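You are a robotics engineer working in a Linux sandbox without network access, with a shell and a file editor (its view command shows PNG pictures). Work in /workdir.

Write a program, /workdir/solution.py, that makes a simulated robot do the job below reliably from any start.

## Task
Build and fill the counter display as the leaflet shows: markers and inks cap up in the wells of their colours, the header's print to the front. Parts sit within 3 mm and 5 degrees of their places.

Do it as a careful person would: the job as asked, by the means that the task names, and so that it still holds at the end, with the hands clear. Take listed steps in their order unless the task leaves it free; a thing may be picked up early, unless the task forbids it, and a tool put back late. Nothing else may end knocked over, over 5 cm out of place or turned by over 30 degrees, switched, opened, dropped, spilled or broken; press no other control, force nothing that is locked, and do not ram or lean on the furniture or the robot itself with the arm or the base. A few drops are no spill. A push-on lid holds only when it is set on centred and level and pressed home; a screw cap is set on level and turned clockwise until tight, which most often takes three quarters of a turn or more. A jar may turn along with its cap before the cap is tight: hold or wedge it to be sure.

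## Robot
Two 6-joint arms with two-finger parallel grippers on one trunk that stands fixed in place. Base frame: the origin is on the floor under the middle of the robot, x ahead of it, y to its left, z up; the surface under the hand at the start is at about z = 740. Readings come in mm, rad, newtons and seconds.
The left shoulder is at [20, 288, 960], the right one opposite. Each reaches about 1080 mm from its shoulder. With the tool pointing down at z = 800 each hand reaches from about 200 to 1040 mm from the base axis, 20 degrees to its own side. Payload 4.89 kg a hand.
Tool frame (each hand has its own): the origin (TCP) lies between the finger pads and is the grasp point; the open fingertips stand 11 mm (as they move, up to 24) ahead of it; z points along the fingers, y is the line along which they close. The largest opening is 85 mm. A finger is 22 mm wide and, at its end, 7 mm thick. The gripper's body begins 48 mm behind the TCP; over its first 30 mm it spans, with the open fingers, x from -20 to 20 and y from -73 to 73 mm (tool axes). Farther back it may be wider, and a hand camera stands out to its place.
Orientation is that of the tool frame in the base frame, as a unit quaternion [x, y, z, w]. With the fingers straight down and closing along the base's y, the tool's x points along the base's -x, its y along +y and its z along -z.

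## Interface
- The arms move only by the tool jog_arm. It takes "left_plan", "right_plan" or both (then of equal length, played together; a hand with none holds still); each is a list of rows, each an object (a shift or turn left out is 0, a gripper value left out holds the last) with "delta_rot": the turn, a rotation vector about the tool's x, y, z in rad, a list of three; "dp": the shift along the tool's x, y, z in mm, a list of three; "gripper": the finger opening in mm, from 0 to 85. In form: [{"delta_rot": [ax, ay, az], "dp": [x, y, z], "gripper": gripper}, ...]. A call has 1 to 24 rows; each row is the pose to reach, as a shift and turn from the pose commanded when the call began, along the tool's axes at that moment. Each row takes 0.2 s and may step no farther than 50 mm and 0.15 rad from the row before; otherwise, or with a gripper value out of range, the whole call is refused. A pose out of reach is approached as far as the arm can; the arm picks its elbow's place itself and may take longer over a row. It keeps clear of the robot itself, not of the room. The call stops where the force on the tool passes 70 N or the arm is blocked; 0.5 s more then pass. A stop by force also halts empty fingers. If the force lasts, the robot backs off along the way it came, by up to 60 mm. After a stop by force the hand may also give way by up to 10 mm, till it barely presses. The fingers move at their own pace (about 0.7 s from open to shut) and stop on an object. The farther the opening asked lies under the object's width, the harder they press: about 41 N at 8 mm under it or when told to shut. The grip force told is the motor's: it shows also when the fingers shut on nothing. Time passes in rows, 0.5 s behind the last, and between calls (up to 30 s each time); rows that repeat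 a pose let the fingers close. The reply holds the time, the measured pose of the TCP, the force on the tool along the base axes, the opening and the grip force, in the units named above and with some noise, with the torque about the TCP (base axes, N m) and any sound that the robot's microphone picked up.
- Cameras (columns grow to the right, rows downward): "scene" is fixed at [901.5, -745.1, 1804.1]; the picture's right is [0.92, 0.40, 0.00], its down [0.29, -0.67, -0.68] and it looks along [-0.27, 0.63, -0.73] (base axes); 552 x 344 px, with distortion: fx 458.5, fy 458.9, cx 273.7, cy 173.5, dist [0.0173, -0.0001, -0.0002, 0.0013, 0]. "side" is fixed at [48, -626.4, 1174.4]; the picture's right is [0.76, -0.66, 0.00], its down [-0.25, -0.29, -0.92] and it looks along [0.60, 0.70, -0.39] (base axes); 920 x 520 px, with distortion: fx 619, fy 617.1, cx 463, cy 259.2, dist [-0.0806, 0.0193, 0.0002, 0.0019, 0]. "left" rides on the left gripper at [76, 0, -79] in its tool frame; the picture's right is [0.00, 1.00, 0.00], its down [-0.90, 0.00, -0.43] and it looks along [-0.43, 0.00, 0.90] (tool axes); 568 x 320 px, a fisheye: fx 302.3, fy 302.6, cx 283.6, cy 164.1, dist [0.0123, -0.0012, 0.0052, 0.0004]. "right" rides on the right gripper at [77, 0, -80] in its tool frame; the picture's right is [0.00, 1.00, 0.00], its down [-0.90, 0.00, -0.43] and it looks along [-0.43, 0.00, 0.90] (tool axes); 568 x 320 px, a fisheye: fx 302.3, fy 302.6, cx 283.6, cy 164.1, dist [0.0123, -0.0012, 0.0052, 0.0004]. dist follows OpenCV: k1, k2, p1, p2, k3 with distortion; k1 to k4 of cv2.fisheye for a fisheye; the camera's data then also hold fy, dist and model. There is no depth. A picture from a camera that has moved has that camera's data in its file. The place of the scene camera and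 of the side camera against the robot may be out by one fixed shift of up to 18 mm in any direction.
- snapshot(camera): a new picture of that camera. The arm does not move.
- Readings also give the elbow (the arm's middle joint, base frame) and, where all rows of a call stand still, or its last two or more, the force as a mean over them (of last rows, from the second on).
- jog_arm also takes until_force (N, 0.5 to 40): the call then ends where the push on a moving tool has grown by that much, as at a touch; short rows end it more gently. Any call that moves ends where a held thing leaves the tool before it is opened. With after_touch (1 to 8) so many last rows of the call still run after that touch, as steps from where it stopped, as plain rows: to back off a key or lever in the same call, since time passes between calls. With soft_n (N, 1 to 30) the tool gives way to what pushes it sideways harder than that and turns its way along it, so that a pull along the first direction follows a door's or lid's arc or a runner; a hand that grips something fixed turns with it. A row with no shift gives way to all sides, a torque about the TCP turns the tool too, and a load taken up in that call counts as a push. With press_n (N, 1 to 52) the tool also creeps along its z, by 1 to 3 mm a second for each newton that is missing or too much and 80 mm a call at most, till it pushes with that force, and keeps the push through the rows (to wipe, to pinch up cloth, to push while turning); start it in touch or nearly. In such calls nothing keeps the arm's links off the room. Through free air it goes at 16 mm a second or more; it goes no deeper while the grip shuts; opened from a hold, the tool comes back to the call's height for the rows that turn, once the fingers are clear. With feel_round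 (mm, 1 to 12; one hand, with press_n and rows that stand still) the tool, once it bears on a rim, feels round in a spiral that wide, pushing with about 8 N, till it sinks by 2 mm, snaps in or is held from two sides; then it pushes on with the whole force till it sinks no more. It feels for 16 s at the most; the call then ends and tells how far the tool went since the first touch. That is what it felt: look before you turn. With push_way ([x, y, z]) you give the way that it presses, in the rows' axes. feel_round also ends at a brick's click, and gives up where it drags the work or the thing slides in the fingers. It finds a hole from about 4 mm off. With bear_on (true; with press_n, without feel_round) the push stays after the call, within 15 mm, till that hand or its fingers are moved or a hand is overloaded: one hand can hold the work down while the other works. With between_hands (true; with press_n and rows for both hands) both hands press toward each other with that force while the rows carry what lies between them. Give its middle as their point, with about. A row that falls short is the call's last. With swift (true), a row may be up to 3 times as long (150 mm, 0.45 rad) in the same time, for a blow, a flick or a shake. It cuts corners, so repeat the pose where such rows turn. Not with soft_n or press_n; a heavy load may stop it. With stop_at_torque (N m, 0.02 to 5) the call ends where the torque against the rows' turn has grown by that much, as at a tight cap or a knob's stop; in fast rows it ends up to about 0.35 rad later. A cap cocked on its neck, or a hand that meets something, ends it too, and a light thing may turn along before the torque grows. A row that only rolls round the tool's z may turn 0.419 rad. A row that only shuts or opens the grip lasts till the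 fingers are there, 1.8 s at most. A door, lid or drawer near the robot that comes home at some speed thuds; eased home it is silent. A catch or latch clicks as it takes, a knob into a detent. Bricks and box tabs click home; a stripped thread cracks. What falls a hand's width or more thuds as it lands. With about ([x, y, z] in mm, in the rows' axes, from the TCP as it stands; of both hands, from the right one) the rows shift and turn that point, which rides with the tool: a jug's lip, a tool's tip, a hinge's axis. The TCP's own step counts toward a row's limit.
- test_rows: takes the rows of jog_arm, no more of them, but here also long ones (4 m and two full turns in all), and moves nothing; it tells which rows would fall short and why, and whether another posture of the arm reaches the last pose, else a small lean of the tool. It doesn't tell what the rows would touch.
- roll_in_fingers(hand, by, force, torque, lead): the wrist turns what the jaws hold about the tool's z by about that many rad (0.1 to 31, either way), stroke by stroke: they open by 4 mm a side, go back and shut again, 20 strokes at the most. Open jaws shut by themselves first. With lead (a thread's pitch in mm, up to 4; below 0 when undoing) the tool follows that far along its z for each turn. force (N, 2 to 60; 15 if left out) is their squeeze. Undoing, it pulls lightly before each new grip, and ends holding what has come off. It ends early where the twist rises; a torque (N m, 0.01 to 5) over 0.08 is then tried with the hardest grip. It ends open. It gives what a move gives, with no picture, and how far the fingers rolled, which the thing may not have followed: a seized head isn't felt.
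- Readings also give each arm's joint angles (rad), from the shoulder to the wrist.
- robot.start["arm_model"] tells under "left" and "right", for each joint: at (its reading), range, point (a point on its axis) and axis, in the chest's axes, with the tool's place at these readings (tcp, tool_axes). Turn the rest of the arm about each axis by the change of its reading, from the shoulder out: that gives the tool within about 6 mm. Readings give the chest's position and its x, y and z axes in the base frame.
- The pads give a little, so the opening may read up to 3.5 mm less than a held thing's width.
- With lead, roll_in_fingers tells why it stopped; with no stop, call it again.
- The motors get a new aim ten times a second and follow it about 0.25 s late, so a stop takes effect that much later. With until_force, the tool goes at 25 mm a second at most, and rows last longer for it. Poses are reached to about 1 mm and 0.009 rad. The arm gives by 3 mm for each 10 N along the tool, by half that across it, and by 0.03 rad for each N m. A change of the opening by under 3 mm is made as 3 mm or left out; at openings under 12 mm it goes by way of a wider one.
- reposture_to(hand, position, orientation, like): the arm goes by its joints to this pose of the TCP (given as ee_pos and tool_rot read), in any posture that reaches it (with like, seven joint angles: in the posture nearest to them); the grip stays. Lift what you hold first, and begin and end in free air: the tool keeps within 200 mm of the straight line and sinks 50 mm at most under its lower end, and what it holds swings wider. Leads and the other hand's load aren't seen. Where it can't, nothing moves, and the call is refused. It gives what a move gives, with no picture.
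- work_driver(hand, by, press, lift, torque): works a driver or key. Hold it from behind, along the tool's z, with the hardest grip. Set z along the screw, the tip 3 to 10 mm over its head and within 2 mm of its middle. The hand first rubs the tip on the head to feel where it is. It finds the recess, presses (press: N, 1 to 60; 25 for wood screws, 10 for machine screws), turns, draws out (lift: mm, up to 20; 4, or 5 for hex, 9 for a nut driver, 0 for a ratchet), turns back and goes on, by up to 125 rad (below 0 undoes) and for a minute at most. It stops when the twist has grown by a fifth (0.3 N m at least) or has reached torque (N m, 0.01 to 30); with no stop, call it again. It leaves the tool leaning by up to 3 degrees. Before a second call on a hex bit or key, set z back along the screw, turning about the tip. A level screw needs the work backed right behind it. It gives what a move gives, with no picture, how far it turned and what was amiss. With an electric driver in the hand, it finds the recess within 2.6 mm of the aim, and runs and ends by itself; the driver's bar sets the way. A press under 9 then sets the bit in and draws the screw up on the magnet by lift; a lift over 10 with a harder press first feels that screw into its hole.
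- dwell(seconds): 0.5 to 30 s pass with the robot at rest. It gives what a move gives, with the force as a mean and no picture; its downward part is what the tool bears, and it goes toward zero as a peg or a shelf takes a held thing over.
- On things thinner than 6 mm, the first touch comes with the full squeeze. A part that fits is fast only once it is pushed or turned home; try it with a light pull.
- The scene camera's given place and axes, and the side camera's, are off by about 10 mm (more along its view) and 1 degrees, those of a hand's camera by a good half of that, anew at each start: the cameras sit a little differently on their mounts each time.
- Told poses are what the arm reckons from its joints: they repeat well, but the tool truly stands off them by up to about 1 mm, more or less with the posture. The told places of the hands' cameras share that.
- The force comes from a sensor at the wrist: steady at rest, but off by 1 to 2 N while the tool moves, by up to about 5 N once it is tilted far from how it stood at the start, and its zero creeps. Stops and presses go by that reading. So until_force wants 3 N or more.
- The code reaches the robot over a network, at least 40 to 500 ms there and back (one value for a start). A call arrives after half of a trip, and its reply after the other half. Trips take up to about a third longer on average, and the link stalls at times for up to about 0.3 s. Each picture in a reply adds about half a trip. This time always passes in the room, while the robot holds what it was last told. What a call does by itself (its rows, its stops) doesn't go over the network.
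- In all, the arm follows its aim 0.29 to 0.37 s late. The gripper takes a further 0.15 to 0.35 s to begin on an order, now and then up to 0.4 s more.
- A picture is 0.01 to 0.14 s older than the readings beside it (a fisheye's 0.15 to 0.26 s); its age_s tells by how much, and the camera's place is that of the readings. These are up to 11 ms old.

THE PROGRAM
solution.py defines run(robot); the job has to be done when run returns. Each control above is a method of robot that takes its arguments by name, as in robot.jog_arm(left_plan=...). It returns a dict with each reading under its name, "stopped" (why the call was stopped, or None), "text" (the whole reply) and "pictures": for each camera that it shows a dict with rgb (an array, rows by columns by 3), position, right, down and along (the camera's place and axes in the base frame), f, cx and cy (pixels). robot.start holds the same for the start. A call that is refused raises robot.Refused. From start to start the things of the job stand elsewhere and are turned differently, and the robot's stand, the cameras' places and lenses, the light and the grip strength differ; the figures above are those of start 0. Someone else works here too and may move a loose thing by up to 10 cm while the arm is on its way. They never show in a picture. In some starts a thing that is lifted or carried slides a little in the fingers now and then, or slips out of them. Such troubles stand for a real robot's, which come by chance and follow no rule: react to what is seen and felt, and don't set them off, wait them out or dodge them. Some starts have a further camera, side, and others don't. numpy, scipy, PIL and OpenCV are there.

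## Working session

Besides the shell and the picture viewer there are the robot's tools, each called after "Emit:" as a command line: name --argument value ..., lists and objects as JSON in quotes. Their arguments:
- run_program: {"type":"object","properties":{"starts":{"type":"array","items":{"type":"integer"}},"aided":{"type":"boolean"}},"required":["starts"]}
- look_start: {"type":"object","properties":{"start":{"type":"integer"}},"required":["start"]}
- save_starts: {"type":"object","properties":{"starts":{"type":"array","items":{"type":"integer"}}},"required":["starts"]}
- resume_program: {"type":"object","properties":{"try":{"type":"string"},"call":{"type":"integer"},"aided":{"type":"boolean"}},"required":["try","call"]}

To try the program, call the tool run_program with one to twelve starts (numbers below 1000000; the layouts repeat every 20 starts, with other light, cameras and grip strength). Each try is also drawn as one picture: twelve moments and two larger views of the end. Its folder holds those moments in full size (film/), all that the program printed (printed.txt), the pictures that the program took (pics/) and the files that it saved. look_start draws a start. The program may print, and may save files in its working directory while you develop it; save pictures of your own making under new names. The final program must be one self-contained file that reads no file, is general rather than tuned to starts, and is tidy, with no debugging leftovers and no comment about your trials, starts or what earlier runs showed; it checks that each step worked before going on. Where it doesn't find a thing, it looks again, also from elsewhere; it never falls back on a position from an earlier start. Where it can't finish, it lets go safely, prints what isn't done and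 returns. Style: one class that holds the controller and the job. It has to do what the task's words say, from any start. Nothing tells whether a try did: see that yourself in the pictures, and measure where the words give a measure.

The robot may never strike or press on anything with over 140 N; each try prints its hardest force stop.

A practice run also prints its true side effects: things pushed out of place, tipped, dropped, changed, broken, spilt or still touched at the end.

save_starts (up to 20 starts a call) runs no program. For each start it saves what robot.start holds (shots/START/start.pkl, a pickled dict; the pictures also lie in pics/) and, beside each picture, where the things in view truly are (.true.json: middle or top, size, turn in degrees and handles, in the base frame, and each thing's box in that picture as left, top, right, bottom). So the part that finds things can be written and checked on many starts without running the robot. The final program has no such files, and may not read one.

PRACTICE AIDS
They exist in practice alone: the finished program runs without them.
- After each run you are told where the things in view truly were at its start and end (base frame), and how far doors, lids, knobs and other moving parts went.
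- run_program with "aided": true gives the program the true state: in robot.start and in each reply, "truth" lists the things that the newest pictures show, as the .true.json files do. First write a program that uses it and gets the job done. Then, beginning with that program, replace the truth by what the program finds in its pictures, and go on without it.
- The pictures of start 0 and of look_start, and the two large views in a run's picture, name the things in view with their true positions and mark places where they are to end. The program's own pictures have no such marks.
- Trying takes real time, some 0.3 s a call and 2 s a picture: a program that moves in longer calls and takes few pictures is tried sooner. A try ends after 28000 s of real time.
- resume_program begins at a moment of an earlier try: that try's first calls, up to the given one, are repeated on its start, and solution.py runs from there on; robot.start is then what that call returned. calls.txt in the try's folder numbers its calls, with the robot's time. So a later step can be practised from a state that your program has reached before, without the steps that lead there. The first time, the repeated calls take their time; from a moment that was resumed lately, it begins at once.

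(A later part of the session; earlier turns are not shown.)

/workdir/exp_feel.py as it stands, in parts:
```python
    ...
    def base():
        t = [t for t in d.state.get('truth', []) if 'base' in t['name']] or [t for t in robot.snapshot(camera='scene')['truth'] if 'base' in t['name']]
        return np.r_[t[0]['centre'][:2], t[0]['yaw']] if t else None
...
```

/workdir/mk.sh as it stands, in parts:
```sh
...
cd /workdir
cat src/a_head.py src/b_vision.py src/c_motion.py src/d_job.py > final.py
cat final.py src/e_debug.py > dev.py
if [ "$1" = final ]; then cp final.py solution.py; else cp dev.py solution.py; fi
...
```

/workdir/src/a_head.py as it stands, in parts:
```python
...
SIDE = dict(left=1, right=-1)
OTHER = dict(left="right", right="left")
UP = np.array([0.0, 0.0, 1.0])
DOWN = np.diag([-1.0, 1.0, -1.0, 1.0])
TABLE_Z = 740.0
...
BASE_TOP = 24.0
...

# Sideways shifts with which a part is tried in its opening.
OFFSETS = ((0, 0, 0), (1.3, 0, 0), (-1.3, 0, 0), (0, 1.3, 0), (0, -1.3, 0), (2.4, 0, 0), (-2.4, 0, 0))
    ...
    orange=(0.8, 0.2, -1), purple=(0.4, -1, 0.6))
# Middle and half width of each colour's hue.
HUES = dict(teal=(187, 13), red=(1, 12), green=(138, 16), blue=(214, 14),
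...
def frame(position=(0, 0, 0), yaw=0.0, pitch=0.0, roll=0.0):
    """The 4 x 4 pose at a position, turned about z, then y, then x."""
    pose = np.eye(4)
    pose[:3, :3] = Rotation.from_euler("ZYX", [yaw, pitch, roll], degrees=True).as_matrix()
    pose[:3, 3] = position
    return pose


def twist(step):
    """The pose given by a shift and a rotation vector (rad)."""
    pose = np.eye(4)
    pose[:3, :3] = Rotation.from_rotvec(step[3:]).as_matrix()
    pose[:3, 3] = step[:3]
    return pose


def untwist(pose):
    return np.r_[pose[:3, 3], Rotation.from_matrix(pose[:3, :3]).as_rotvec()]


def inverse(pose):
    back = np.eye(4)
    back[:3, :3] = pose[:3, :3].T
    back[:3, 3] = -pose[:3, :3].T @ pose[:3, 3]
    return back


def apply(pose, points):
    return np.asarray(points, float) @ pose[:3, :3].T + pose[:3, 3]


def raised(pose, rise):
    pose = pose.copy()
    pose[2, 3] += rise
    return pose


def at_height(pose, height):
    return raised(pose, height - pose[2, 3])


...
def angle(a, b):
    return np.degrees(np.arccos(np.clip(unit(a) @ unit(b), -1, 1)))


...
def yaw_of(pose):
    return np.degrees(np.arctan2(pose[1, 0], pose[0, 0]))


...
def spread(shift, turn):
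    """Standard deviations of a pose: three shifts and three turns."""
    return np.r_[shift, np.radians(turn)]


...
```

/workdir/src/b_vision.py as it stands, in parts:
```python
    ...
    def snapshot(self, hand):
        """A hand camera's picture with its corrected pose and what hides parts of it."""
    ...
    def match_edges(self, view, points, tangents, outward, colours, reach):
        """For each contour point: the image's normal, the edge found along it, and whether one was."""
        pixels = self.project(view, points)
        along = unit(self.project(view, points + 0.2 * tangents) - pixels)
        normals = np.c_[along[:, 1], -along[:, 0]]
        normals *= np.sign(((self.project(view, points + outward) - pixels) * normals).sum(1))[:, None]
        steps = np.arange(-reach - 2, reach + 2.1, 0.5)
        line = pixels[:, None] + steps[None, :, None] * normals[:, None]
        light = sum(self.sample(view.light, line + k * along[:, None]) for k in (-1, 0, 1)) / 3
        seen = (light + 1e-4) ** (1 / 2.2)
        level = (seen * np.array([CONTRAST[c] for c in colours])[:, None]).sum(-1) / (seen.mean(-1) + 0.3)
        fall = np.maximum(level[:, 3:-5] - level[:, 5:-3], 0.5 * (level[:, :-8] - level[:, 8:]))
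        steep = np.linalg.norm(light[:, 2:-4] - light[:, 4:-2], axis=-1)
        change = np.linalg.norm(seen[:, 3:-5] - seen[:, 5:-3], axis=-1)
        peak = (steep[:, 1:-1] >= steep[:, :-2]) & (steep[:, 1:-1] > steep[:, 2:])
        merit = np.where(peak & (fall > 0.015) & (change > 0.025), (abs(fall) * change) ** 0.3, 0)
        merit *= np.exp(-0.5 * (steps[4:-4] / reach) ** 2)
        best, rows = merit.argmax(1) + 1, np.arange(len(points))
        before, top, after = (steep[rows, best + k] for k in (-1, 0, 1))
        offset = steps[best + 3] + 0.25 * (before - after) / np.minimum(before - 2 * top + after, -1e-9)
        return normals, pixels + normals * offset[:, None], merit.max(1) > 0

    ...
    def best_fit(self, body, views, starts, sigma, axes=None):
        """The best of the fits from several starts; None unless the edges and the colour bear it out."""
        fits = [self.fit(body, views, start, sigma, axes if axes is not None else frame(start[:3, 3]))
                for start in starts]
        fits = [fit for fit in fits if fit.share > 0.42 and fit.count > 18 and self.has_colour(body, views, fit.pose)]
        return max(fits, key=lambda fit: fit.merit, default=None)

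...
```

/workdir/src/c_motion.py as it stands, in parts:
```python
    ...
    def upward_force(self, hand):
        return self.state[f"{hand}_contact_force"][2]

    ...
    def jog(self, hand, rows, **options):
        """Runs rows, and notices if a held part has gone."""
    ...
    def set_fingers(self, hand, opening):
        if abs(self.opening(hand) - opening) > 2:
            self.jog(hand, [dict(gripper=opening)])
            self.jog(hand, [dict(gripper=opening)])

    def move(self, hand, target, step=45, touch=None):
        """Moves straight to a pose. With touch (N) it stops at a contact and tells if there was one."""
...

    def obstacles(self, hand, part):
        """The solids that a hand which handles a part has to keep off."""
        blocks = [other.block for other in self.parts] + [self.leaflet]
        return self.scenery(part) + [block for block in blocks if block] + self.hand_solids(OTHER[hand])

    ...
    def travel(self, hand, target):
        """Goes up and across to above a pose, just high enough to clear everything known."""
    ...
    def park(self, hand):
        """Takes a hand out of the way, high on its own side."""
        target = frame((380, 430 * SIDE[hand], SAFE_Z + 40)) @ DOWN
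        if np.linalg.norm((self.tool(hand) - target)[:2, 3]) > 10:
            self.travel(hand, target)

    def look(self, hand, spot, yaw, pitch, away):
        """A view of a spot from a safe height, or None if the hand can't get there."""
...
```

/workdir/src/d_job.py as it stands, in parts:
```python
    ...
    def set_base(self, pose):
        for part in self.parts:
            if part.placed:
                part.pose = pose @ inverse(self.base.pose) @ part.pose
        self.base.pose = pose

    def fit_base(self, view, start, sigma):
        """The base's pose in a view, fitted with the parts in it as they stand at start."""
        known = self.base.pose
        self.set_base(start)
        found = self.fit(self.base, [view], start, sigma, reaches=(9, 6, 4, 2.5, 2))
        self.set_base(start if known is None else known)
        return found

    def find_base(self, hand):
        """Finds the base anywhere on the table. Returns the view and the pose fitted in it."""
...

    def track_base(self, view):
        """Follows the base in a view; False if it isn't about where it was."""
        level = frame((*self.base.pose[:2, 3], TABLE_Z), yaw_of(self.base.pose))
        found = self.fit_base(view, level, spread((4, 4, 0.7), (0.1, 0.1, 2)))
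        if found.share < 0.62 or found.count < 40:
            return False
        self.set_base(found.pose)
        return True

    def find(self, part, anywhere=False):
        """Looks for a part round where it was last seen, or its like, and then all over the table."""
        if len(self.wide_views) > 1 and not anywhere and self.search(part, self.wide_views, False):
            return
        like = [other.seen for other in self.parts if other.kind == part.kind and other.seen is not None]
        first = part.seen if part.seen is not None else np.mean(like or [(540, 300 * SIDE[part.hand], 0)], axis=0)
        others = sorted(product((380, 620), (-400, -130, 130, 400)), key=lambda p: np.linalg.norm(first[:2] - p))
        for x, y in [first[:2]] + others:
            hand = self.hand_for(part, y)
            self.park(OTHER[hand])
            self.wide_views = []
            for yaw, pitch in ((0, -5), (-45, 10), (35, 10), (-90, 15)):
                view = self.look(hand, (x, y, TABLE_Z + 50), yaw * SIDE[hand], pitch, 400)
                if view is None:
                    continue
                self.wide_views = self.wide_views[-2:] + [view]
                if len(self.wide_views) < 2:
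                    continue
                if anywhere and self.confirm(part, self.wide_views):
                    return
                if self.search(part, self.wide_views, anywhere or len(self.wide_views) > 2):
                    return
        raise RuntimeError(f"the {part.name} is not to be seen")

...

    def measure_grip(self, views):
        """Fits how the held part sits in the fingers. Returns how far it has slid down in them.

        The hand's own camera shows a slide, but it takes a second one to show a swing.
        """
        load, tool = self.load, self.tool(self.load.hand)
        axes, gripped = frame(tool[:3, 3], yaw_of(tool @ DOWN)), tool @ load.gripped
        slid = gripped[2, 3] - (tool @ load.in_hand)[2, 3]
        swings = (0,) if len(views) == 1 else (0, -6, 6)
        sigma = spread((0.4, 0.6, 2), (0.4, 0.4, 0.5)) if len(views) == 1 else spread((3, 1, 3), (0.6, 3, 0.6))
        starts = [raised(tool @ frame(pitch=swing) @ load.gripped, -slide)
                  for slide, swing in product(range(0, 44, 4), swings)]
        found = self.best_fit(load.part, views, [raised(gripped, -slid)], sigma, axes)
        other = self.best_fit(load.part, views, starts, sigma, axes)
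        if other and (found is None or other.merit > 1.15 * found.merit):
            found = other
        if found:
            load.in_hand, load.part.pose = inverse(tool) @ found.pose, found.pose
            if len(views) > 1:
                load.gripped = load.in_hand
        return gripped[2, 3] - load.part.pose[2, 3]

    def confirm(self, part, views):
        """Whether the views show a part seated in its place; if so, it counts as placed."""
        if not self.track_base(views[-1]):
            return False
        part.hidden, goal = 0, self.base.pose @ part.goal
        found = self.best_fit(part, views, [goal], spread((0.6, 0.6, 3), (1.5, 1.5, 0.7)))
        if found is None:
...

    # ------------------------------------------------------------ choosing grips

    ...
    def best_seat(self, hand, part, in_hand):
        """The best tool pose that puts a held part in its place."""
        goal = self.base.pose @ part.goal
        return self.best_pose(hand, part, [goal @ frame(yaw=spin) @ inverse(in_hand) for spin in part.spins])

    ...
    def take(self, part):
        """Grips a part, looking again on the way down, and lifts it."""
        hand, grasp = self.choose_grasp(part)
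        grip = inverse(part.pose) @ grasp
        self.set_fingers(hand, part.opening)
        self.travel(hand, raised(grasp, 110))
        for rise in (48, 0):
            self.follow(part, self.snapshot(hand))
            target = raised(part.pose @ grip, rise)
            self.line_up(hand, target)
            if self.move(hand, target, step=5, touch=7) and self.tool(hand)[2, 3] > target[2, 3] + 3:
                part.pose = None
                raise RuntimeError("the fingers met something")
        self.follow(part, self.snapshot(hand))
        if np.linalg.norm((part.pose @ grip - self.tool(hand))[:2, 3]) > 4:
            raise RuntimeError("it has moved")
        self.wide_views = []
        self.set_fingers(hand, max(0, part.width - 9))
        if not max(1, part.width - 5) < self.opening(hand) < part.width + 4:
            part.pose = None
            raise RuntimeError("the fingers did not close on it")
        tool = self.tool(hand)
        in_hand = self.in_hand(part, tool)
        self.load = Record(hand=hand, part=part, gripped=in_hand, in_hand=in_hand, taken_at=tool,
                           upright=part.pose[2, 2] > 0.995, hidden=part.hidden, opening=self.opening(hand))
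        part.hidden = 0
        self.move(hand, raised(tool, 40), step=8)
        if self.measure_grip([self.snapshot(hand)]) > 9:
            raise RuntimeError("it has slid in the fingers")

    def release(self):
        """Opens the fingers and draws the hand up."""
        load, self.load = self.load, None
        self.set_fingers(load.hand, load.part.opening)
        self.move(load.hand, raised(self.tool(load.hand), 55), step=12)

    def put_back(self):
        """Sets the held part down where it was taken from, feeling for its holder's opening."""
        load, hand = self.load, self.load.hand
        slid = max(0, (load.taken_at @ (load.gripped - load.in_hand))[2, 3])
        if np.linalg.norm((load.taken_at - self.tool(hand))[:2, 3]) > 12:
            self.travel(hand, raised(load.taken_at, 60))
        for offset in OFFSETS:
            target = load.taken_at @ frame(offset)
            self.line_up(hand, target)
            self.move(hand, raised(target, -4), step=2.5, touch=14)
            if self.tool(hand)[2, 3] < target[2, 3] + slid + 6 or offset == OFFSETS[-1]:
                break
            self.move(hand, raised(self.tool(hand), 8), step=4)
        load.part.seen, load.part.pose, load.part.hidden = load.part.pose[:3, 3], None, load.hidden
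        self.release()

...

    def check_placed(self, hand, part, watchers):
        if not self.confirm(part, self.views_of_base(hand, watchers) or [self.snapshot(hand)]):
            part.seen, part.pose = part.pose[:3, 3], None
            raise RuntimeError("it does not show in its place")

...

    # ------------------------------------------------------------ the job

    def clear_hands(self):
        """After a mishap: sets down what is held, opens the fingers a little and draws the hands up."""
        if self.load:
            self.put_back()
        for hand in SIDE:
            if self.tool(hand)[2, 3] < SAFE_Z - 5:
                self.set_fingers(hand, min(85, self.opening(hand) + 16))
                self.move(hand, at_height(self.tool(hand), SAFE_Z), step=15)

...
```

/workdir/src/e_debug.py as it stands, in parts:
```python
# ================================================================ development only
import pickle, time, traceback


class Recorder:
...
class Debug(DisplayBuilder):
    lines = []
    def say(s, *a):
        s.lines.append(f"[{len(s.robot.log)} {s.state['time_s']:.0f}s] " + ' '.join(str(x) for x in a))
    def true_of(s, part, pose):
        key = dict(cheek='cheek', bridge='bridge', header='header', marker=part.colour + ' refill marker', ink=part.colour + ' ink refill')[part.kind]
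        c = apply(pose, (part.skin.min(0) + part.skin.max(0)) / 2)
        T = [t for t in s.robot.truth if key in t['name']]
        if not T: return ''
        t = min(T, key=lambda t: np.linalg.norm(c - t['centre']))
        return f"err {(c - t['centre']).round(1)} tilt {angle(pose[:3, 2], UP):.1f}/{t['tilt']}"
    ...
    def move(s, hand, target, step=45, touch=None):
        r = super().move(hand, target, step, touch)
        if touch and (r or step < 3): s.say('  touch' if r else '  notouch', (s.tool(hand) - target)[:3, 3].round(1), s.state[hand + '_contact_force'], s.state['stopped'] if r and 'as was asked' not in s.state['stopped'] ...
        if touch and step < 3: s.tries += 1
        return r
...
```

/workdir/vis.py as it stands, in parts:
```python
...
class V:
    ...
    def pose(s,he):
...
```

```bash
cd /workdir && cat > ed.py <<'E'
def sub(path, old, new, count=1):
    s=open(path).read(); assert s.count(old)>=1,(path,old); open(path,'w').write(s.replace(old,new) if count==0 else s.replace(old,new,count))
def between(path,a,b,new):
    s=open(path).read(); i=s.index(a); j=s.index(b,i); open(path,'w').write(s[:i]+new+s[j:])
A,B,C,D,E='src/a_head.py','src/b_vision.py','src/c_motion.py','src/d_job.py','src/e_debug.py'
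E
python - <<'EOF'
from ed import *
between(A,"# Sideways shifts","# Middle and half width",'''# Weights of red, green, blue and of the least of them, whose sum is higher inside a thing of that colour.
CONTRAST = dict(
    white=(0, 0, 0, 1), black=(-0.34, -0.33, -0.33, 0), teal=(-1, 0.5, 0.5, 0),
    red=(1, -0.5, -0.5, 0), green=(-0.5, 1, -0.5, 0), blue=(-0.8, -0.2, 1, 0),
    orange=(0.8, 0.2, -1, 0), purple=(0.4, -1, 0.6, 0))
''')
sub(B,"        level = (seen * np.array([CONTRAST[c] for c in colours])[:, None]).sum(-1) / (seen.mean(-1) + 0.3)\n",
"""        weights = np.array([CONTRAST[colour] for colour in colours])[:, None]
        level = (np.dstack([seen, seen.min(-1)]) * weights).sum(-1) / (seen.mean(-1) + 0.3)
""")
sub(C,"    def obstacles(",'''    def feel_for_opening(self, hand):
        """Presses a held part down and moves it round in a small spiral until it sinks in."""
        down = self.tool(hand)[:3, :3].T @ -UP
        self.jog(hand, [dict(dp=[0, 0, 0])] * 2, press_n=15, feel_round=4, push_way=down.tolist())

    def obstacles(''')
between(D,"    def track_base(","    def find(self",'''    def track_base(self, views):
        """Follows the base in the first view that shows it, and lines the others up with that one.

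        Returns the views; none at all if the base isn't about where it was.
        """
        lined_up, tracked = [], False
        for view in views:
            level = frame((*self.base.pose[:2, 3], TABLE_Z), yaw_of(self.base.pose))
            found = self.fit_base(view, level, spread((4, 4, 0.7), (0.1, 0.1, 2)))
            if found.share > 0.62 and found.count > 40:
                if tracked:
                    view = Record(**{**vars(view), "pose": self.base.pose @ inverse(found.pose) @ view.pose})
                else:
                    self.set_base(found.pose)
                tracked = True
            lined_up.append(view)
        return lined_up if tracked else []

''')
between(D,"    def measure_grip(","    # ------------------------------------------------------------ choosing grips",'''    def measure_grip(self, views):
        """Fits how the held part sits in the fingers. Returns how far it has slid down in them."""
        load, tool = self.load, self.tool(self.load.hand)
        axes, gripped = frame(tool[:3, 3], yaw_of(tool @ DOWN)), tool @ load.gripped
        slid = gripped[2, 3] - (tool @ load.in_hand)[2, 3]
        sigma = spread((2 if len(views) > 1 else 0.4, 0.6, 2), (0.2, 0.4, 0.5))
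        found = self.best_fit(load.part, views, [raised(gripped, -slid)], sigma, axes)
        other = self.best_fit(load.part, views, [raised(gripped, -slide) for slide in range(0, 44, 4)], sigma, axes)
        if other and (found is None or other.merit > 1.15 * found.merit):
            found = other
        if found:
            load.in_hand, load.part.pose = inverse(tool) @ found.pose, found.pose
        return gripped[2, 3] - load.part.pose[2, 3]

    def confirm(self, part, views):
        """Whether the views show a part seated in its place; if so, it counts as placed."""
        part.pose, part.hidden, part.placed = self.base.pose @ part.goal, 0, True
        views, goal = self.track_base(views), self.base.pose @ part.goal
        starts = [goal @ frame(roll=lean) for lean in np.linspace(-2.4, 2.4, 7)] if part.kind == "header" else [goal]
        found = views and self.best_fit(part, views, starts, spread((0.6, 0.6, 3), (1.5, 1.5, 0.7)))
        part.pose, part.placed = None, False
        if found:
            off = inverse(goal) @ found.pose
            if np.linalg.norm(off[:2, 3]) < 2.5 and -5 < off[2, 3] < 3 and angle(off[:3, 2], UP) < 4:
                part.pose, part.placed = found.pose, True
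        return part.placed

''')
sub(D,'''        in_hand = self.in_hand(part, tool)
        self.load = Record(hand=hand, part=part, gripped=in_hand, in_hand=in_hand, taken_at=tool,
                           upright=part.pose[2, 2] > 0.995, hidden=part.hidden, opening=self.opening(hand))
''','''        # The pads have centred and squared the part; the rest of the miss stays.
        miss = untwist(inverse(part.pose @ grip) @ tool) * (1, 0, 1, 0, 1, 0)
        in_hand = self.in_hand(part, part.pose @ grip @ twist(miss))
        self.load = Record(hand=hand, part=part, gripped=in_hand, in_hand=in_hand, taken_at=tool,
                           opening=self.opening(hand))
''')
between(D,"    def put_back(","    # ------------------------------------------------------------ the job",'''    def give_up_part(self):
        """Lets go of the held part, which has to be looked for anew."""
        part = self.load.part
        part.seen, part.pose = part.pose[:3, 3], None
        self.release()

    def put_back(self):
        """Sets the held part down where it was taken from."""
        load, hand = self.load, self.load.hand
        slid = max(0, (load.taken_at @ (load.gripped - load.in_hand))[2, 3])
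        if np.linalg.norm((load.taken_at - self.tool(hand))[:2, 3]) > 12:
            self.travel(hand, raised(load.taken_at, 60))
        self.line_up(hand, load.taken_at)
        self.move(hand, raised(load.taken_at, -4), step=2.5, touch=13)
        if self.tool(hand)[2, 3] > load.taken_at[2, 3] + slid + 6:
            self.feel_for_opening(hand)
        self.give_up_part()

    def post_watcher(self, hand):
        """Sets the other hand's camera where it sees the held part from the side."""
        watcher, goal = OTHER[hand], self.base.pose @ self.load.part.goal
        yaws = [-SIDE[watcher] * yaw for yaw in (30, 50, 70, 90, 110, 130)]
        across = {yaw: abs(np.sin(np.radians(yaw - yaw_of(self.tool(hand))))) for yaw in yaws}
        for yaw, pitch in product(sorted(yaws, key=across.get, reverse=True), (-28, -15)):
            if self.look(watcher, apply(goal, 60 * UP), yaw, pitch, 450) is not None:
                return [watcher]
        return []

    def sight(self, cameras):
        """Measures the base and the held part in the same pictures. False if the base has moved off."""
        views = self.track_base([self.snapshot(camera) for camera in cameras])
        if views:
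            self.measure_grip(views)
        return bool(views)

    def withdraw(self, rise, free_force):
        """Draws the held part back after a miss. If the base comes along, sets it down and lets go."""
        hand = self.load.hand
        self.move(hand, raised(self.tool(hand), rise), step=4)
        if self.upward_force(hand) < free_force - 2:
            self.move(hand, raised(self.tool(hand), -rise - 8), step=2.5, touch=20)
            self.give_up_part()
            raise RuntimeError("it has jammed")

    def insert(self, spin, cameras):
        """Lowers the held part into its place, feeling for the opening. False if the base has moved off."""
        load, hand, part = self.load, self.load.hand, self.load.part

        def seat():
            return self.base.pose @ part.goal @ spin @ inverse(load.in_hand)

        def height():
            return self.tool(hand)[2, 3] - seat()[2, 3]

        def seated():
            return height() < 4 or self.sight(cameras) and height() < 4

        if not self.sight(cameras):
            return False
        rim = part.rims[-1]
        self.line_up(hand, seat(), load.in_hand[:3, 3])
        self.move(hand, raised(seat(), rim + 5), step=5, touch=8)
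        for offset in ((0, 0, 0), (0, 0, 0), (3, 0, 0), (-3, 0, 0)):
            if not self.sight(cameras):
                return False
            if height() < rim + 2:
                self.move(hand, raised(self.tool(hand), rim + 5 - height()), step=4)
            target = seat() @ frame(offset)
            self.line_up(hand, target, load.in_hand[:3, 3])
            free_force = self.upward_force(hand)
            self.move(hand, raised(target, -5), step=2.5, touch=13)
            for _ in part.rims:
                if not seated():
                    self.feel_for_opening(hand)
            if seated():
                return True
            rim = min((rim for rim in part.rims if rim > height() - 5), default=height())
            self.withdraw(max(4, rim + 5 - height()), free_force)
        raise RuntimeError("it does not go in")

    def place(self):
        """Carries the held part over its place, seats it, lets go and checks it."""
        load, hand, part = self.load, self.load.hand, self.load.part
        for attempt in range(3):
            seat = self.best_seat(hand, part, load.in_hand)
            if seat is None:
                raise RuntimeError("there is no room to put it in")
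            goal = self.base.pose @ part.goal
            tops = [apply(other.pose, other.skin)[:, 2].max() for other in self.parts if other.placed]
            hover = raised(seat.pose, max(tops, default=TABLE_Z + BASE_TOP) + 35 - goal[2, 3])
            self.travel(hand, hover)
            if self.tool(hand)[2, 3] > hover[2, 3] + 20:
                self.move(hand, hover, step=12)
            cameras = [hand] + (self.post_watcher(hand) if attempt or part.kind == "header" else [])
            if self.insert(inverse(goal) @ seat.pose @ load.in_hand, cameras):
                break
            self.move(hand, raised(self.tool(hand), 80), step=10)
            self.find_base(OTHER[hand])
            self.park(OTHER[hand])
        else:
            raise RuntimeError("the base does not stay put")
        if part.kind == "header":
            self.release_header(cameras)
        else:
            self.release_and_check(cameras)

    def release_and_check(self, cameras):
        part = self.load.part
        self.give_up_part()
        if not self.confirm(part, [self.snapshot(camera) for camera in cameras]):
            raise RuntimeError("it does not show in its place")

    def release_header(self, cameras):
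        """Lets go of the header so that it stands nearly upright, and takes it again if it doesn't.

        It always tips against one wall of its slot, and tips least if its foot is at that same wall.
        """
        load, hand, part = self.load, self.load.hand, self.load.part
        self.sight(cameras)
        for attempt, shift in enumerate((2.5, -2.5, 3.5, -3.5)):
            upright = self.base.pose @ part.goal @ inverse(load.in_hand)
            if attempt:
                self.line_up(hand, upright)
                self.move(hand, upright, step=5, touch=7)
                self.set_fingers(hand, 0)
                self.load, part.placed = load, False
            self.move(hand, raised(self.tool(hand), 3))
            self.line_up(hand, frame(shift * self.base.pose[:3, 1]) @ upright)
            self.move(hand, raised(self.tool(hand), -9), step=2, touch=6)
            self.release_and_check(cameras)
            if abs((inverse(self.base.pose) @ part.pose)[1, 2]) < np.radians(1.2):
                break

''')
between(E,"    def check_placed(","    def clear_hands",'''    def release_and_check(s, cameras):
        part = s.load.part
        super().release_and_check(cameras)
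        if part.kind == 'header': s.notes.append(f'lean{(inverse(s.base.pose) @ part.pose)[1, 2] * 57.3:.1f}')
    def feel_for_opening(s, hand):
        a = s.tool(hand); t = s.state['time_s']; super().feel_for_opening(hand); m = (s.tool(hand) - a)[:3, 3].round(1)
        s.say('  feel', m, round(s.state['time_s'] - t), s.state[hand + '_contact_force'], (s.state['stopped'] or '')[28:90]); s.notes.append(f'feel{m[2]:.0f}')
    def line_up(s, hand, target, point=(0, 0, 0)):
        if BIAS and np.any(point) and s.tries == 0:
            t = np.random.default_rng(len(s.robot.log)).uniform(0, 6.3); target = frame((BIAS * np.cos(t), BIAS * np.sin(t), 0)) @ target; s.biased = target
        super().line_up(hand, target, point)
''')
sub(E,"        r = super().move(hand, target, step, touch)\n","        if BIAS and touch == 13 and s.tries == 0 and s.biased is not None: target = at_height(s.biased, target[2, 3]); s.biased = None\n        r = super().move(hand, target, step, touch)\n")
sub(E,"        if touch and step < 3: s.tries += 1","        if touch == 13: s.tries += 1")
sub(E,"    lines = []\n","    lines = []; biased = None\n")
sub(E,"import pickle, time, traceback\n","import pickle, time, traceback\nBIAS = 0\n")
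EOF
./mk.sh; grep -n OFFSETS final.py; python ev.py 010_start9 | tr '|' '\n' | awk '{k=$2" "substr($3,4,1); n[k]++; s[k]+=$4; if(!(k in m)||$4<m[k])m[k]=$4} END{for(k in n)print k,n[k],s[k]/n[k],m[k]}' | sort; python t3.py | head -1 | tr '|' '\n' | awk '{print $3}' | sort | head -5 | xargs
```

```text
  1 0 
con b 1 0.75 0.75
con c 2 0.925 0.92
con h 2 0.06 0.00
con i 3 0.833333 0.79
con m 8 0.63625 0.00
fol b 3 0.836667 0.65
fol c 6 0.933333 0.91
fol h 9 0.997778 0.99
fol i 9 0.827778 0.71
fol m 24 0.845 0.75
mea b 3 0.593333 0.57
mea c 8 0.825 0.70
mea h 3 1 1.00
mea i 9 0.795556 0.67
mea m 18 0.708889 0.54
0.72 0.79 0.85 0.87 0.88
```

Emit:
run_program --starts '[17,31,38,33,42,44]' --aided true

```text
start 17: the program ran to its end; ended at 1171 s after 636 calls; force stops 0; side effects: none; picture: runs/013_start17/film.png
truly, at the start (base frame, mm): white display base middle [572.0, 41.0, 752.0], turned 115.0 degrees; teal side cheek middle [570.0, 395.0, 783.0], turned -90.0 degrees; teal side cheek middle [570.0, 305.0, 783.0], turned -90.0 degrees; printed header board middle [618.0, 350.0, 844.0], turned -90.0 degrees; teal marker bridge middle [430.0, 355.0, 759.0], turned -90.0 degrees; black refill marker middle [613.0, -240.0, 811.0], turned -90.0 degrees; blue refill marker middle [558.0, -295.0, 811.0], turned -90.0 degrees; green refill marker middle [558.0, -185.0, 811.0], turned -90.0 degrees; orange refill marker middle [613.0, -295.0, 811.0], turned -90.0 degrees; red refill marker middle [613.0, -185.0, 811.0], turned -90.0 degrees; purple refill marker middle [558.0, -240.0, 811.0], turned -90.0 degrees; black ink refill middle [448.0, -309.0, 777.0], turned -88.0 degrees; blue ink refill middle [444.0, -189.0, 777.0],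 turned -88.0 degrees; red ink refill middle [446.0, -249.0, 777.0], turned -88.0 degrees; ink bottle tray middle [446.0, -249.0, 746.0], turned -88.0 degrees; leaflet middle [829.0, -33.0, 873.0], turned -94.0 degrees
truly, at the end (base frame, mm): white display base middle [572.0, 41.0, 752.0], turned 115.0 degrees; teal side cheek middle [515.0, 140.0, 785.0], turned -155.0 degrees; teal side cheek middle [611.0, -67.0, 785.0], turned -155.0 degrees; printed header board middle [622.0, 351.0, 844.0], turned -90.0 degrees; teal marker bridge middle [563.0, 36.0, 815.0], turned 115.0 degrees; black refill marker middle [600.0, -41.0, 813.0], turned -110.0 degrees; blue refill marker middle [585.0, -9.0, 813.0], turned 55.0 degrees; green refill marker middle [571.0, 20.0, 813.0], turned -35.0 degrees; orange refill marker middle [556.0, 53.0, 813.0], turned 9.0 degrees; red refill marker middle [543.0, 83.0, 813.0], turned -5.0 degrees; purple refill marker middle [527.0, 112.0, 813.0], turned 11.0 degrees; black ink refill middle [634.0, 2.0, 779.0], turned 97.0 degrees; blue ink refill middle [608.0, 58.0, 779.0], turned 112.0 degrees; red ink refill middle [583.0, 112.0, 779.0], turned 106.0 degrees; ink bottle tray middle [446.0, -249.0, 746.0], turned -88.0 degrees
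first cheek tries 1 slid6 slid6
bridge tries 1 slid6 slid6
blue marker tries 1 slid-3
header: it has slid in the fingers
header: the left arm fell short (out of reach)
header: the left arm fell short (out of reach)
header: it has slid in the fingers
header: it has slid in the fingers
header: it has slid in the fingers
Stopped: the header could not be put in
Not done: header

start 31: the program ran to its end; ended at 866 s after 523 calls; force stops 0; side effects: none; picture: runs/013_start31/film.png
truly, at the start (base frame, mm): white display base middle [589.0, 18.0, 752.0], turned -86.0 degrees; teal side cheek middle [620.0, 345.0, 783.0], turned -90.0 degrees; teal side cheek middle [620.0, 255.0, 783.0], turned -90.0 degrees; printed header board middle [668.0, 300.0, 844.0], turned -90.0 degrees; teal marker bridge middle [480.0, 305.0, 759.0], turned -90.0 degrees; black refill marker middle [662.0, -290.0, 811.0], turned -90.0 degrees; blue refill marker middle [607.0, -345.0, 811.0], turned -90.0 degrees; green refill marker middle [607.0, -235.0, 811.0], turned -90.0 degrees; orange refill marker middle [662.0, -345.0, 811.0], turned -90.0 degrees; red refill marker middle [662.0, -235.0, 811.0], turned -90.0 degrees; purple refill marker middle [607.0, -290.0, 811.0], turned -90.0 degrees; black ink refill middle [481.0, -310.0, 777.0], turned -80.0 degrees; blue ink refill middle [461.0, -192.0, 777.0], turned -80.0 degrees; red ink refill middle [471.0, -251.0, 777.0], turned -80.0 degrees; ink bottle tray middle [471.0, -251.0, 746.0], turned -80.0 degrees; leaflet middle [851.0, 56.0, 873.0], turned -78.0 degrees
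truly, at the end (base frame, mm): white display base middle [589.0, 18.0, 752.0], turned -86.0 degrees; teal side cheek middle [592.0, 132.0, 785.0], turned -176.0 degrees; teal side cheek middle [607.0, -95.0, 785.0], turned -176.0 degrees; printed header board middle [644.0, 22.0, 846.0], turned -86.0 degrees; teal marker bridge middle [599.0, 19.0, 815.0], turned 94.0 degrees; black refill marker middle [593.0, 102.0, 813.0], turned -10.0 degrees; blue refill marker middle [596.0, 69.0, 813.0], turned 33.0 degrees; green refill marker middle [598.0, 35.0, 813.0], turned -56.0 degrees; orange refill marker middle [601.0, 1.0, 813.0], turned -12.0 degrees; red refill marker middle [602.0, -33.0, 813.0], turned -12.0 degrees; purple refill marker middle [604.0, -67.0, 813.0], turned -11.0 degrees; black ink refill middle [546.0, 76.0, 779.0], turned -93.0 degrees; blue ink refill middle [549.0, 16.0, 779.0], turned -72.0 degrees; red ink refill middle [554.0, -45.0, 779.0], turned -81.0 degrees; ink bottle tray middle [471.0, -251.0, 746.0], turned -80.0 degrees
header tries 1 lean1.2 lean-0.4
The display is built and filled.

start 38: the program ran to its end; ended at 791 s after 547 calls; force stops 0; side effects: none; picture: runs/013_start38/film.png
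truly, at the start (base frame, mm): white display base middle [452.0, 64.0, 752.0], turned -17.0 degrees; teal side cheek middle [470.0, 395.0, 783.0], turned -90.0 degrees; teal side cheek middle [470.0, 305.0, 783.0], turned -90.0 degrees; printed header board middle [518.0, 350.0, 844.0], turned -90.0 degrees; teal marker bridge middle [330.0, 355.0, 759.0], turned -90.0 degrees; black refill marker middle [513.0, -240.0, 811.0], turned -90.0 degrees; blue refill marker middle [458.0, -295.0, 811.0], turned -90.0 degrees; green refill marker middle [458.0, -185.0, 811.0], turned -90.0 degrees; orange refill marker middle [513.0, -295.0, 811.0], turned -90.0 degrees; red refill marker middle [513.0, -185.0, 811.0], turned -90.0 degrees; purple refill marker middle [458.0, -240.0, 811.0], turned -90.0 degrees; black ink refill middle [375.0, -221.0, 777.0], turned -64.0 degrees; blue ink refill middle [322.0, -113.0, 777.0], turned -64.0 degrees; red ink refill middle [348.0, -167.0, 777.0], turned -64.0 degrees; leaflet middle [732.0, -6.0, 873.0], turned -92.0 degrees
truly, at the end (base frame, mm): white display base middle [452.0, 64.0, 752.0], turned -18.0 degrees; teal side cheek middle [564.0, 39.0, 785.0], turned -107.0 degrees; teal side cheek middle [346.0, 107.0, 785.0], turned -108.0 degrees; printed header board middle [469.0, 115.0, 846.0], turned -18.0 degrees; teal marker bridge middle [456.0, 73.0, 815.0], turned 163.0 degrees; black refill marker middle [373.0, 99.0, 813.0], turned -92.0 degrees; blue refill marker middle [406.0, 88.0, 813.0], turned -49.0 degrees; green refill marker middle [438.0, 78.0, 813.0], turned -138.0 degrees; orange refill marker middle [470.0, 67.0, 813.0], turned -94.0 degrees; red refill marker middle [503.0, 59.0, 813.0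], turned -107.0 degrees; purple refill marker middle [535.0, 48.0, 813.0], turned -93.0 degrees; black ink refill middle [383.0, 43.0, 779.0], turned -23.0 degrees; blue ink refill middle [440.0, 25.0, 779.0], turned -10.0 degrees; red ink refill middle [497.0, 7.0, 779.0], turned -10.0 degrees; ink bottle tray middle [348.0, -167.0, 746.0], turned -64.0 degrees
header tries 1 slid4 feel-15 lean2.5 lean-1.1
The display is built and filled.

start 33: the program ran to its end; ended at 759 s after 535 calls; force stops 0; side effects: none; picture: runs/013_start33/film.png
truly, at the start (base frame, mm): white display base middle [528.0, -33.0, 752.0], turned -5.0 degrees; teal side cheek middle [620.0, 395.0, 783.0], turned -90.0 degrees; teal side cheek middle [620.0, 305.0, 783.0], turned -90.0 degrees; printed header board middle [668.0, 350.0, 844.0], turned -90.0 degrees; teal marker bridge middle [480.0, 355.0, 759.0], turned -90.0 degrees; black refill marker middle [663.0, -240.0, 811.0], turned -90.0 degrees; blue refill marker middle [608.0, -295.0, 811.0], turned -90.0 degrees; green refill marker middle [608.0, -185.0, 811.0], turned -90.0 degrees; orange refill marker middle [663.0, -295.0, 811.0], turned -90.0 degrees; red refill marker middle [663.0, -185.0, 811.0], turned -90.0 degrees; purple refill marker middle [608.0, -240.0, 811.0], turned -90.0 degrees; black ink refill middle [527.0, -328.0, 777.0], turned -75.0 degrees; blue ink refill middle [495.0, -212.0, 777.0], turned -75.0 degrees; red ink refill middle [511.0, -270.0, 777.0], turned -75.0 degrees; leaflet middle [806.0, 137.0, 873.0], turned -87.0 degrees; ink bottle tray middle [511.0, -270.0, 746.0], turned -75.0 degrees
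truly, at the end (base frame, mm): white display base middle [528.0, -33.0, 752.0], turned -5.0 degrees; teal side cheek middle [416.0, -12.0, 785.0], turned -95.0 degrees; teal side cheek middle [643.0, -33.0, 785.0], turned -95.0 degrees; printed header board middle [533.0, 22.0, 846.0], turned -5.0 degrees; teal marker bridge middle [529.0, -23.0, 815.0], turned 175.0 degrees; black refill marker middle [445.0, -15.0, 813.0], turned -96.0 degrees; blue refill marker middle [478.0, -19.0, 813.0], turned -34.0 degrees; green refill marker middle [512.0, -20.0, 813.0], turned -126.0 degrees; orange refill marker middle [545.0, -25.0, 813.0], turned -72.0 degrees; red refill marker middle [579.0, -28.0, 813.0], turned -95.0 degrees; purple refill marker middle [613.0, -31.0, 813.0], turned -86.0 degrees; black ink refill middle [466.0, -68.0, 779.0], turned 41.0 degrees; blue ink refill middle [525.0, -73.0, 779.0], turned 0.0 degrees; red ink refill middle [585.0, -79.0, 779.0], turned 8.0 degrees; ink bottle tray middle [511.0, -270.0, 746.0], turned -75.0 degrees
header tries 1 lean2.0 lean-0.7
The display is built and filled.

start 42: the program ran to its end; ended at 824 s after 529 calls; force stops 0; side effects: none; picture: runs/013_start42/film.png
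truly, at the start (base frame, mm): white display base middle [525.0, -81.0, 752.0], turned 127.0 degrees; teal side cheek middle [620.0, 295.0, 783.0], turned -90.0 degrees; teal side cheek middle [620.0, 205.0, 783.0], turned -90.0 degrees; printed header board middle [668.0, 250.0, 844.0], turned -90.0 degrees; teal marker bridge middle [480.0, 255.0, 759.0], turned -90.0 degrees; black refill marker middle [662.0, -340.0, 811.0], turned -90.0 degrees; blue refill marker middle [607.0, -395.0, 811.0], turned -90.0 degrees; green refill marker middle [607.0, -285.0, 811.0], turned -90.0 degrees; orange refill marker middle [662.0, -395.0, 811.0], turned -90.0 degrees; red refill marker middle [662.0, -285.0, 811.0], turned -90.0 degrees; purple refill marker middle [607.0, -340.0, 811.0], turned -90.0 degrees; black ink refill middle [495.0, -457.0, 777.0], turned -87.0 degrees; blue ink refill middle [490.0, -337.0, 777.0], turned -87.0 degrees; red ink refill middle [492.0, -397.0, 777.0], turned -87.0 degrees; ink bottle tray middle [492.0, -397.0, 746.0], turned -87.0 degrees
truly, at the end (base frame, mm): white display base middle [526.0, -81.0, 752.0], turned 127.0 degrees; teal side cheek middle [587.0, -177.0, 785.0], turned -143.0 degrees; teal side cheek middle [448.0, 4.0, 785.0], turned -143.0 degrees; printed header board middle [478.0, -116.0, 846.0], turned 127.0 degrees; teal marker bridge middle [517.0, -87.0, 815.0], turned -53.0 degrees; black refill marker middle [568.0, -154.0, 813.0], turned -37.0 degrees; blue refill marker middle [549.0, -126.0, 813.0], turned -84.0 degrees; green refill marker middle [529.0, -101.0, 813.0], turned -83.0 degrees; orange refill marker middle [508.0, -72.0, 813.0], turned -113.0 degrees; red refill marker middle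 [487.0, -45.0, 813.0], turned -130.0 degrees; purple refill marker middle [464.0, -18.0, 831.0], turned -119.0 degrees; black ink refill middle [593.0, -104.0, 779.0], turned 175.0 degrees; blue ink refill middle [557.0, -57.0, 779.0], turned 142.0 degrees; red ink refill middle [521.0, -9.0, 779.0], turned 149.0 degrees; ink bottle tray middle [492.0, -397.0, 746.0], turned -87.0 degrees
bridge tries 1 slid5 slid5
red marker tries 1 slid12
purple marker tries 1 feel-3 feel-3 slid38
header: it does not show in its place
header tries 1 slid9 slid10 slid11
The display is built and filled.

start 44: the program ran to its end; ended at 810 s after 581 calls; force stops 0; side effects: none; picture: runs/013_start44/film.png
truly, at the start (base frame, mm): white display base middle [429.0, -118.0, 752.0], turned 8.0 degrees; teal side cheek middle [470.0, 245.0, 783.0], turned -90.0 degrees; teal side cheek middle [470.0, 155.0, 783.0], turned -90.0 degrees; printed header board middle [518.0, 200.0, 844.0], turned -90.0 degrees; teal marker bridge middle [330.0, 205.0, 759.0], turned -90.0 degrees; black refill marker middle [513.0, -390.0, 811.0], turned -90.0 degrees; blue refill marker middle [458.0, -445.0, 811.0], turned -90.0 degrees; green refill marker middle [458.0, -335.0, 811.0], turned -90.0 degrees; orange refill marker middle [513.0, -445.0, 811.0], turned -90.0 degrees; red refill marker middle [513.0, -335.0, 811.0], turned -90.0 degrees; purple refill marker middle [458.0, -390.0, 811.0], turned -90.0 degrees; black ink refill middle [352.0, -450.0, 777.0], turned -97.0 degrees; blue ink refill middle [367.0, -331.0, 777.0], turned -97.0 degrees; red ink refill middle [359.0, -391.0, 777.0], turned -97.0 degrees; leaflet middle [759.0, -150.0, 873.0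], turned -96.0 degrees; ink bottle tray middle [359.0, -391.0, 746.0], turned -97.0 degrees
truly, at the end (base frame, mm): white display base middle [430.0, -118.0, 752.0], turned 8.0 degrees; teal side cheek middle [315.0, -124.0, 785.0], turned -82.0 degrees; teal side cheek middle [541.0, -93.0, 785.0], turned -82.0 degrees; printed header board middle [421.0, -62.0, 846.0], turned 8.0 degrees; teal marker bridge middle [428.0, -109.0, 815.0], turned 8.0 degrees; black refill marker middle [343.0, -121.0, 813.0], turned -21.0 degrees; blue refill marker middle [377.0, -116.0, 813.0], turned -22.0 degrees; green refill marker middle [411.0, -112.0, 813.0], turned -21.0 degrees; orange refill marker middle [444.0, -107.0, 813.0], turned -51.0 degrees; red refill marker middle [478.0, -103.0, 813.0], turned -67.0 degrees; purple refill marker middle [512.0, -98.0, 813.0], turned -52.0 degrees; black ink refill middle [376.0, -166.0, 779.0], turned 66.0 degrees; blue ink refill middle [435.0, -158.0, 779.0], turned 26.0 degrees; red ink refill middle [494.0, -150.0, 779.0], turned 62.0 degrees; ink bottle tray middle [359.0, -391.0, 746.0], turned -97.0 degrees
header tries 1 feel-18 lean0.7
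The display is built and filled.
```

```bash
cd /workdir && sed -n '/INSTALL red marker/,/INSTALL black ink/p' runs/013_start42/trace.txt | cut -c1-110 | grep -v follow; sed -n '/INSTALL header/,$p' runs/013_start42/trace.txt | cut -c1-110 | grep -v follow;  sed -n '/INSTALL header/,$p' runs/013_start17/trace.txt | cut -c1-110| grep -v 'follow\|base'
```

```text
[293 435s] INSTALL red marker
[295 435s]   grasp right [ 662. -287.  860.   -0.   -1.    0.] 0.3
[307 452s]    measure_grip red marker 1 0.43 54 err [-0.7 -1.6 -1.5] tilt 1.2/1
[307 452s]    measure_grip red marker 11 0.45 53 err [ -0.9  -1.6 -14.2] tilt 1.2/1
[307 452s]    slide 0.0 [ -0.1  -0.1 116.1]
[311 457s]    base right 0.98 340 [525.3 -82.4 739.7] 127.3
[311 457s]    measure_grip red marker NONE 0.38 49 True err [ 0.1 -0.9 -1.4] tilt 0.3/2
[311 457s]    measure_grip red marker NONE 0.37 47 True err [ 0.1 -0.9 -1.4] tilt 0.3/2
[311 457s]    slide 0.0 [ -0.1  -0.1 116.1]
[317 467s]    base right 0.97 366 [524.8 -82.5 739.5] 127.2
[317 467s]    measure_grip red marker 1 0.44 57 err [-0.4 -1.2 -0.4] tilt 0.2/2
[317 467s]    measure_grip red marker 11 0.53 61 err [ -0.7  -0.6 -13.3] tilt 0.2/2
[317 467s]    slide 12.3 [  0.4  -0.1 128.4]
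[320 478s]   notouch [-0.1  0.2  0.3] [0.4, -0.4, 0.0] 
[324 482s]    base right 0.96 430 [524.7 -82.3 739.3] 127.2
[324 482s]    confirm red marker 1 0.84 71 err [-0.8 -2.1 -2.5] tilt 0.5/0
[324 482s] DONE red marker 1 [-0.  -0.2 -1.1] [ 0.285 -0.399]
[324 482s] INSTALL purple marker
[326 482s]   grasp right [ 607. -342.  860.   -0.    1.    0.] 0.3
[340 502s]    measure_grip purple marker 1 0.57 84 err [-0.3 -1.4 -1.9] tilt 0.4/1
[340 502s]    measure_grip purple marker 11 0.58 84 err [-0.2 -1.4 -2.2] tilt 0.4/1
[340 502s]    slide 0.8 [ -2.7  -1.3 116.9]
[344 508s]    base right 0.92 281 [525.8 -83.  739.6] 127.3
[344 508s]    measure_grip purple marker 1 0.52 75 err [-1.2 -1.8 -1.8] tilt 0.0/0
[344 508s]    measure_grip purple marker 11 0.56 81 err [-1.1 -1.8 -2. ] tilt 0.0/0
[344 508s]    slide 0.5 [ -3.   -1.1 116.6]
[347 514s]    base right 0.88 263 [526.  -84.  739.7] 127.2
[347 514s]    measure_grip purple marker 1 0.48 68 err [-1.  -1.4 -1. ] tilt 0.2/0
[347 514s]    measure_grip purple marker 11 0.51 72 err [-0.9 -1.5 -1.2] tilt 0.2/0
[347 514s]    slide 0.5 [ -2.4  -1.1 116.6]
[350 523s]   touch [ 0.4 -0.1 22.1] [0.0, 0.0, 1.5] 
[351 523s]    base right 0.99 286 [524.4 -82.7 739.4] 127.2
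[351 523s]    measure_grip purple marker 1 0.47 48 err [-0.9 -0.7 -0.1] tilt 0.3/0
[351 523s]    measure_grip purple marker 11 0.5 52 err [-1.  -0.8 -0. ] tilt 0.3/0
[351 523s]    slide -0.3 [ -2.3  -1.5 115.8]
[352 541s]   feel [-1.8  0.9 -2.8] 18 [0.4, -0.3, 5.8] 
[353 541s]    base right 0.97 280 [524.5 -82.4 739.4] 127.2
[353 541s]    measure_grip purple marker 1 0.53 54 err [-1.7 -0.9 -1.3] tilt 0.4/2
[353 541s]    measure_grip purple marker 11 0.51 52 err [-1.7 -0.9 -1.3] tilt 0.4/2
[353 541s]    slide -1.9 [ -2.4  -1.6 114.2]
[354 558s]   feel [-3.6 -0.6 -2.7] 17 [0.7, -0.9, 6.6] 
[355 558s]    base right 0.97 272 [524.6 -82.3 739.4] 127.2
[355 558s]    measure_grip purple marker NONE 0.35 32 True err [-1.8  0.6 -3.9] tilt 0.4/4
[355 558s]    measure_grip purple marker 11 0.49 26 err [ -1.4   0.3 -43.4] tilt 0.6/4
[355 558s]    slide 37.6 [ -2.4   0.1 153.7]
[359 563s]    base right 0.9 310 [524.9 -82.7 739.7] 127.3
[359 563s]    confirm purple marker 1 0.64 54 err [  1.7  -2.3 -15.6] tilt 0.6/6
[359 563s] DONE purple marker 1 [ 0.1 -0.   2.4] [ 0.342 -0.513]
[359 563s] INSTALL black ink
[462 728s] INSTALL header
[468 736s]   grasp left [668. 250. 926.  90.  -0.  -1.] 0.2
[481 757s]    measure_grip header 1 0.93 115 err [ 0.6  0.6 -0.3] tilt 0.5/1
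[481 757s]    measure_grip header 11 0.93 115 err [ 0.6  0.6 -0.3] tilt 0.5/1
[481 757s]    slide 0.8 [ -1.3  -0.4 182.6]
[492 771s]    base left 0.99 128 [526.1 -80.3 740. ] 127.2
[492 771s]    base right 0.79 213 [524.9 -82.4 739.7] 127.2
[492 771s]    measure_grip header 1 0.46 105 err [1.2 0.2 5.9] tilt 0.2/0
[492 771s]    measure_grip header 11 0.85 191 err [ 1.6  0.3 -0.3] tilt 0.3/0
[492 771s]    slide 9.1 [ -1.4   1.  191. ]
[500 784s]    base left 0.97 177 [526.2 -80.5 739.9] 127.2
[500 784s]    base right 0.6 109 [525.1 -82.3 739.7] 127.2
[500 784s]    measure_grip header 1 0.68 138 err [ 0.8 -1.5 -1.5] tilt 0.3/0
[500 784s]    measure_grip header 11 0.69 139 err [ 0.8 -1.5 -1.8] tilt 0.3/0
[500 784s]    slide 10.0 [ -1.9  -0.3 191.9]
[503 791s]   notouch [ 0.5 -0.3  3.8] [0.9, -3.0, 7.9] 
[505 791s]    base left 0.98 91 [526.3 -80.6 739.9] 127.2
[505 791s]    base right 0.54 99 [525.1 -82.2 739.7] 127.2
[505 791s]    measure_grip header 1 0.81 106 err [ 1.7 -0.1 -1.9] tilt 0.0/0
[505 791s]    measure_grip header 11 0.82 107 err [ 1.7 -0.1 -2.4] tilt 0.0/0
[505 791s]    slide 10.6 [ -1.9   0.5 192.5]
[509 796s]   touch [0. 0. 9.] [1.3, -1.4, 1.3] 
[514 801s]    base left 0.55 135 [522.  -83.5 740. ] 127.2
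[514 801s]    base right 0.54 99 [525.1 -82.3 739.7] 127.1
[514 801s] CLEAR
[529 820s]    base left 0.7 114 [526.  -81.1 739.9] 127.1
[529 820s]    base left 1.0 216 [525.8 -80.3 740.1] 127.2
[529 820s]    confirm header 7 0.85 154 err [ 0.4 -0.8  0.3] tilt 2.1/2
[529 820s] DONE header 1 [ 0.1 -0.1  0.5] [0.114 2.052]
[529 820s] CLEAR
[451 832s] INSTALL header
[458 843s]   grasp left [616. 350. 926.  90.  -0.  -1.] 0.2
[475 874s]    measure_grip header 1 0.78 116 err [ 0.3  0.4 -1.9] tilt 1.9/1
[475 874s]    measure_grip header 11 0.96 142 err [  1.9   0.2 -26.4] tilt 1.5/1
[475 874s]    slide 26.4 [  0.2  -1.7 208.3]
[475 874s] CLEAR
[476 880s]   notouch [0.1 0.  4.1] [-0.4, -0.5, 7.7] 
[492 904s]    confirm header NONE 0.0 0 True err [-101.4 -333.8    1.5] tilt 2.4/1
[492 904s]    search header 40 0.85 530 err [-2.4  0.6 -0.2] tilt 0.8/1
[496 904s]   grasp left [614. 351. 926.  90.  -0.  -1.] 0.1
[509 934s] CLEAR
[511 937s] CLEAR
[516 946s]   touch [-0.1 -0.4 21. ] [-0.4, -0.1, 0.5] 
[517 964s]   feel [ 5.  -5.2  1.4] 18 [-2.7, 7.5, 7.2] 
[533 988s]    confirm header NONE 0.0 0 True err [-105.6 -334.7    1.5] tilt 2.4/1
[533 988s]    search header 40 0.78 729 err [-0.7  0.6 -0.2] tilt 1.3/1
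[537 988s]   grasp left [623. 351. 926.  90.  -0.   1.] 0.1
[555 1025s]    measure_grip header 1 0.56 84 err [1.4 0.4 0.2] tilt 1.1/1
[555 1025s]    measure_grip header 11 0.99 146 err [  1.5   0.2 -38.7] tilt 1.3/1
[555 1025s]    slide 38.8 [  0.7  -1.8 220.6]
[555 1025s] CLEAR
[556 1031s]   notouch [ 0.5 -0.1  4.2] [-0.2, 0.1, 9.4] 
[572 1055s]    confirm header NONE 0.0 0 True err [-105.4 -334.9    1.6] tilt 2.4/1
[572 1055s]    search header 40 0.78 744 err [-0.7  0.2 -0.1] tilt 1.3/1
[576 1055s]   grasp left [623. 351. 926.  90.  -0.   1.] 0.1
[590 1086s]    measure_grip header 1 0.79 119 err [ 0.   0.7 -1.6] tilt 1.4/2
[590 1086s]    measure_grip header 11 0.99 146 err [  0.4   0.5 -35.4] tilt 1.9/2
[590 1086s]    slide 35.4 [ -1.2  -1.8 217.6]
[590 1086s] CLEAR
[593 1095s]   notouch [0.6 0.3 4.1] [-1.9, -0.3, 8.9] 
[609 1119s]    confirm header NONE 0.0 0 True err [-105.4 -334.7    1.6] tilt 2.4/1
[609 1119s]    search header 40 0.78 746 err [-0.8  0.6 -0.1] tilt 1.3/1
[613 1119s]   grasp left [623. 351. 926.  90.  -0.   1.] 0.1
[628 1152s]    measure_grip header 1 0.85 127 err [ 0.2  1.  -2.5] tilt 0.7/0
[628 1152s]    measure_grip header 11 0.98 144 err [  1.7   0.7 -38.6] tilt 0.5/0
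[628 1152s]    slide 38.0 [ -0.7  -1.6 220.3]
[628 1152s] CLEAR
[629 1156s]   touch [ 0.6  0.2 21.8] [-0.2, 0.3, 1.2] 
```

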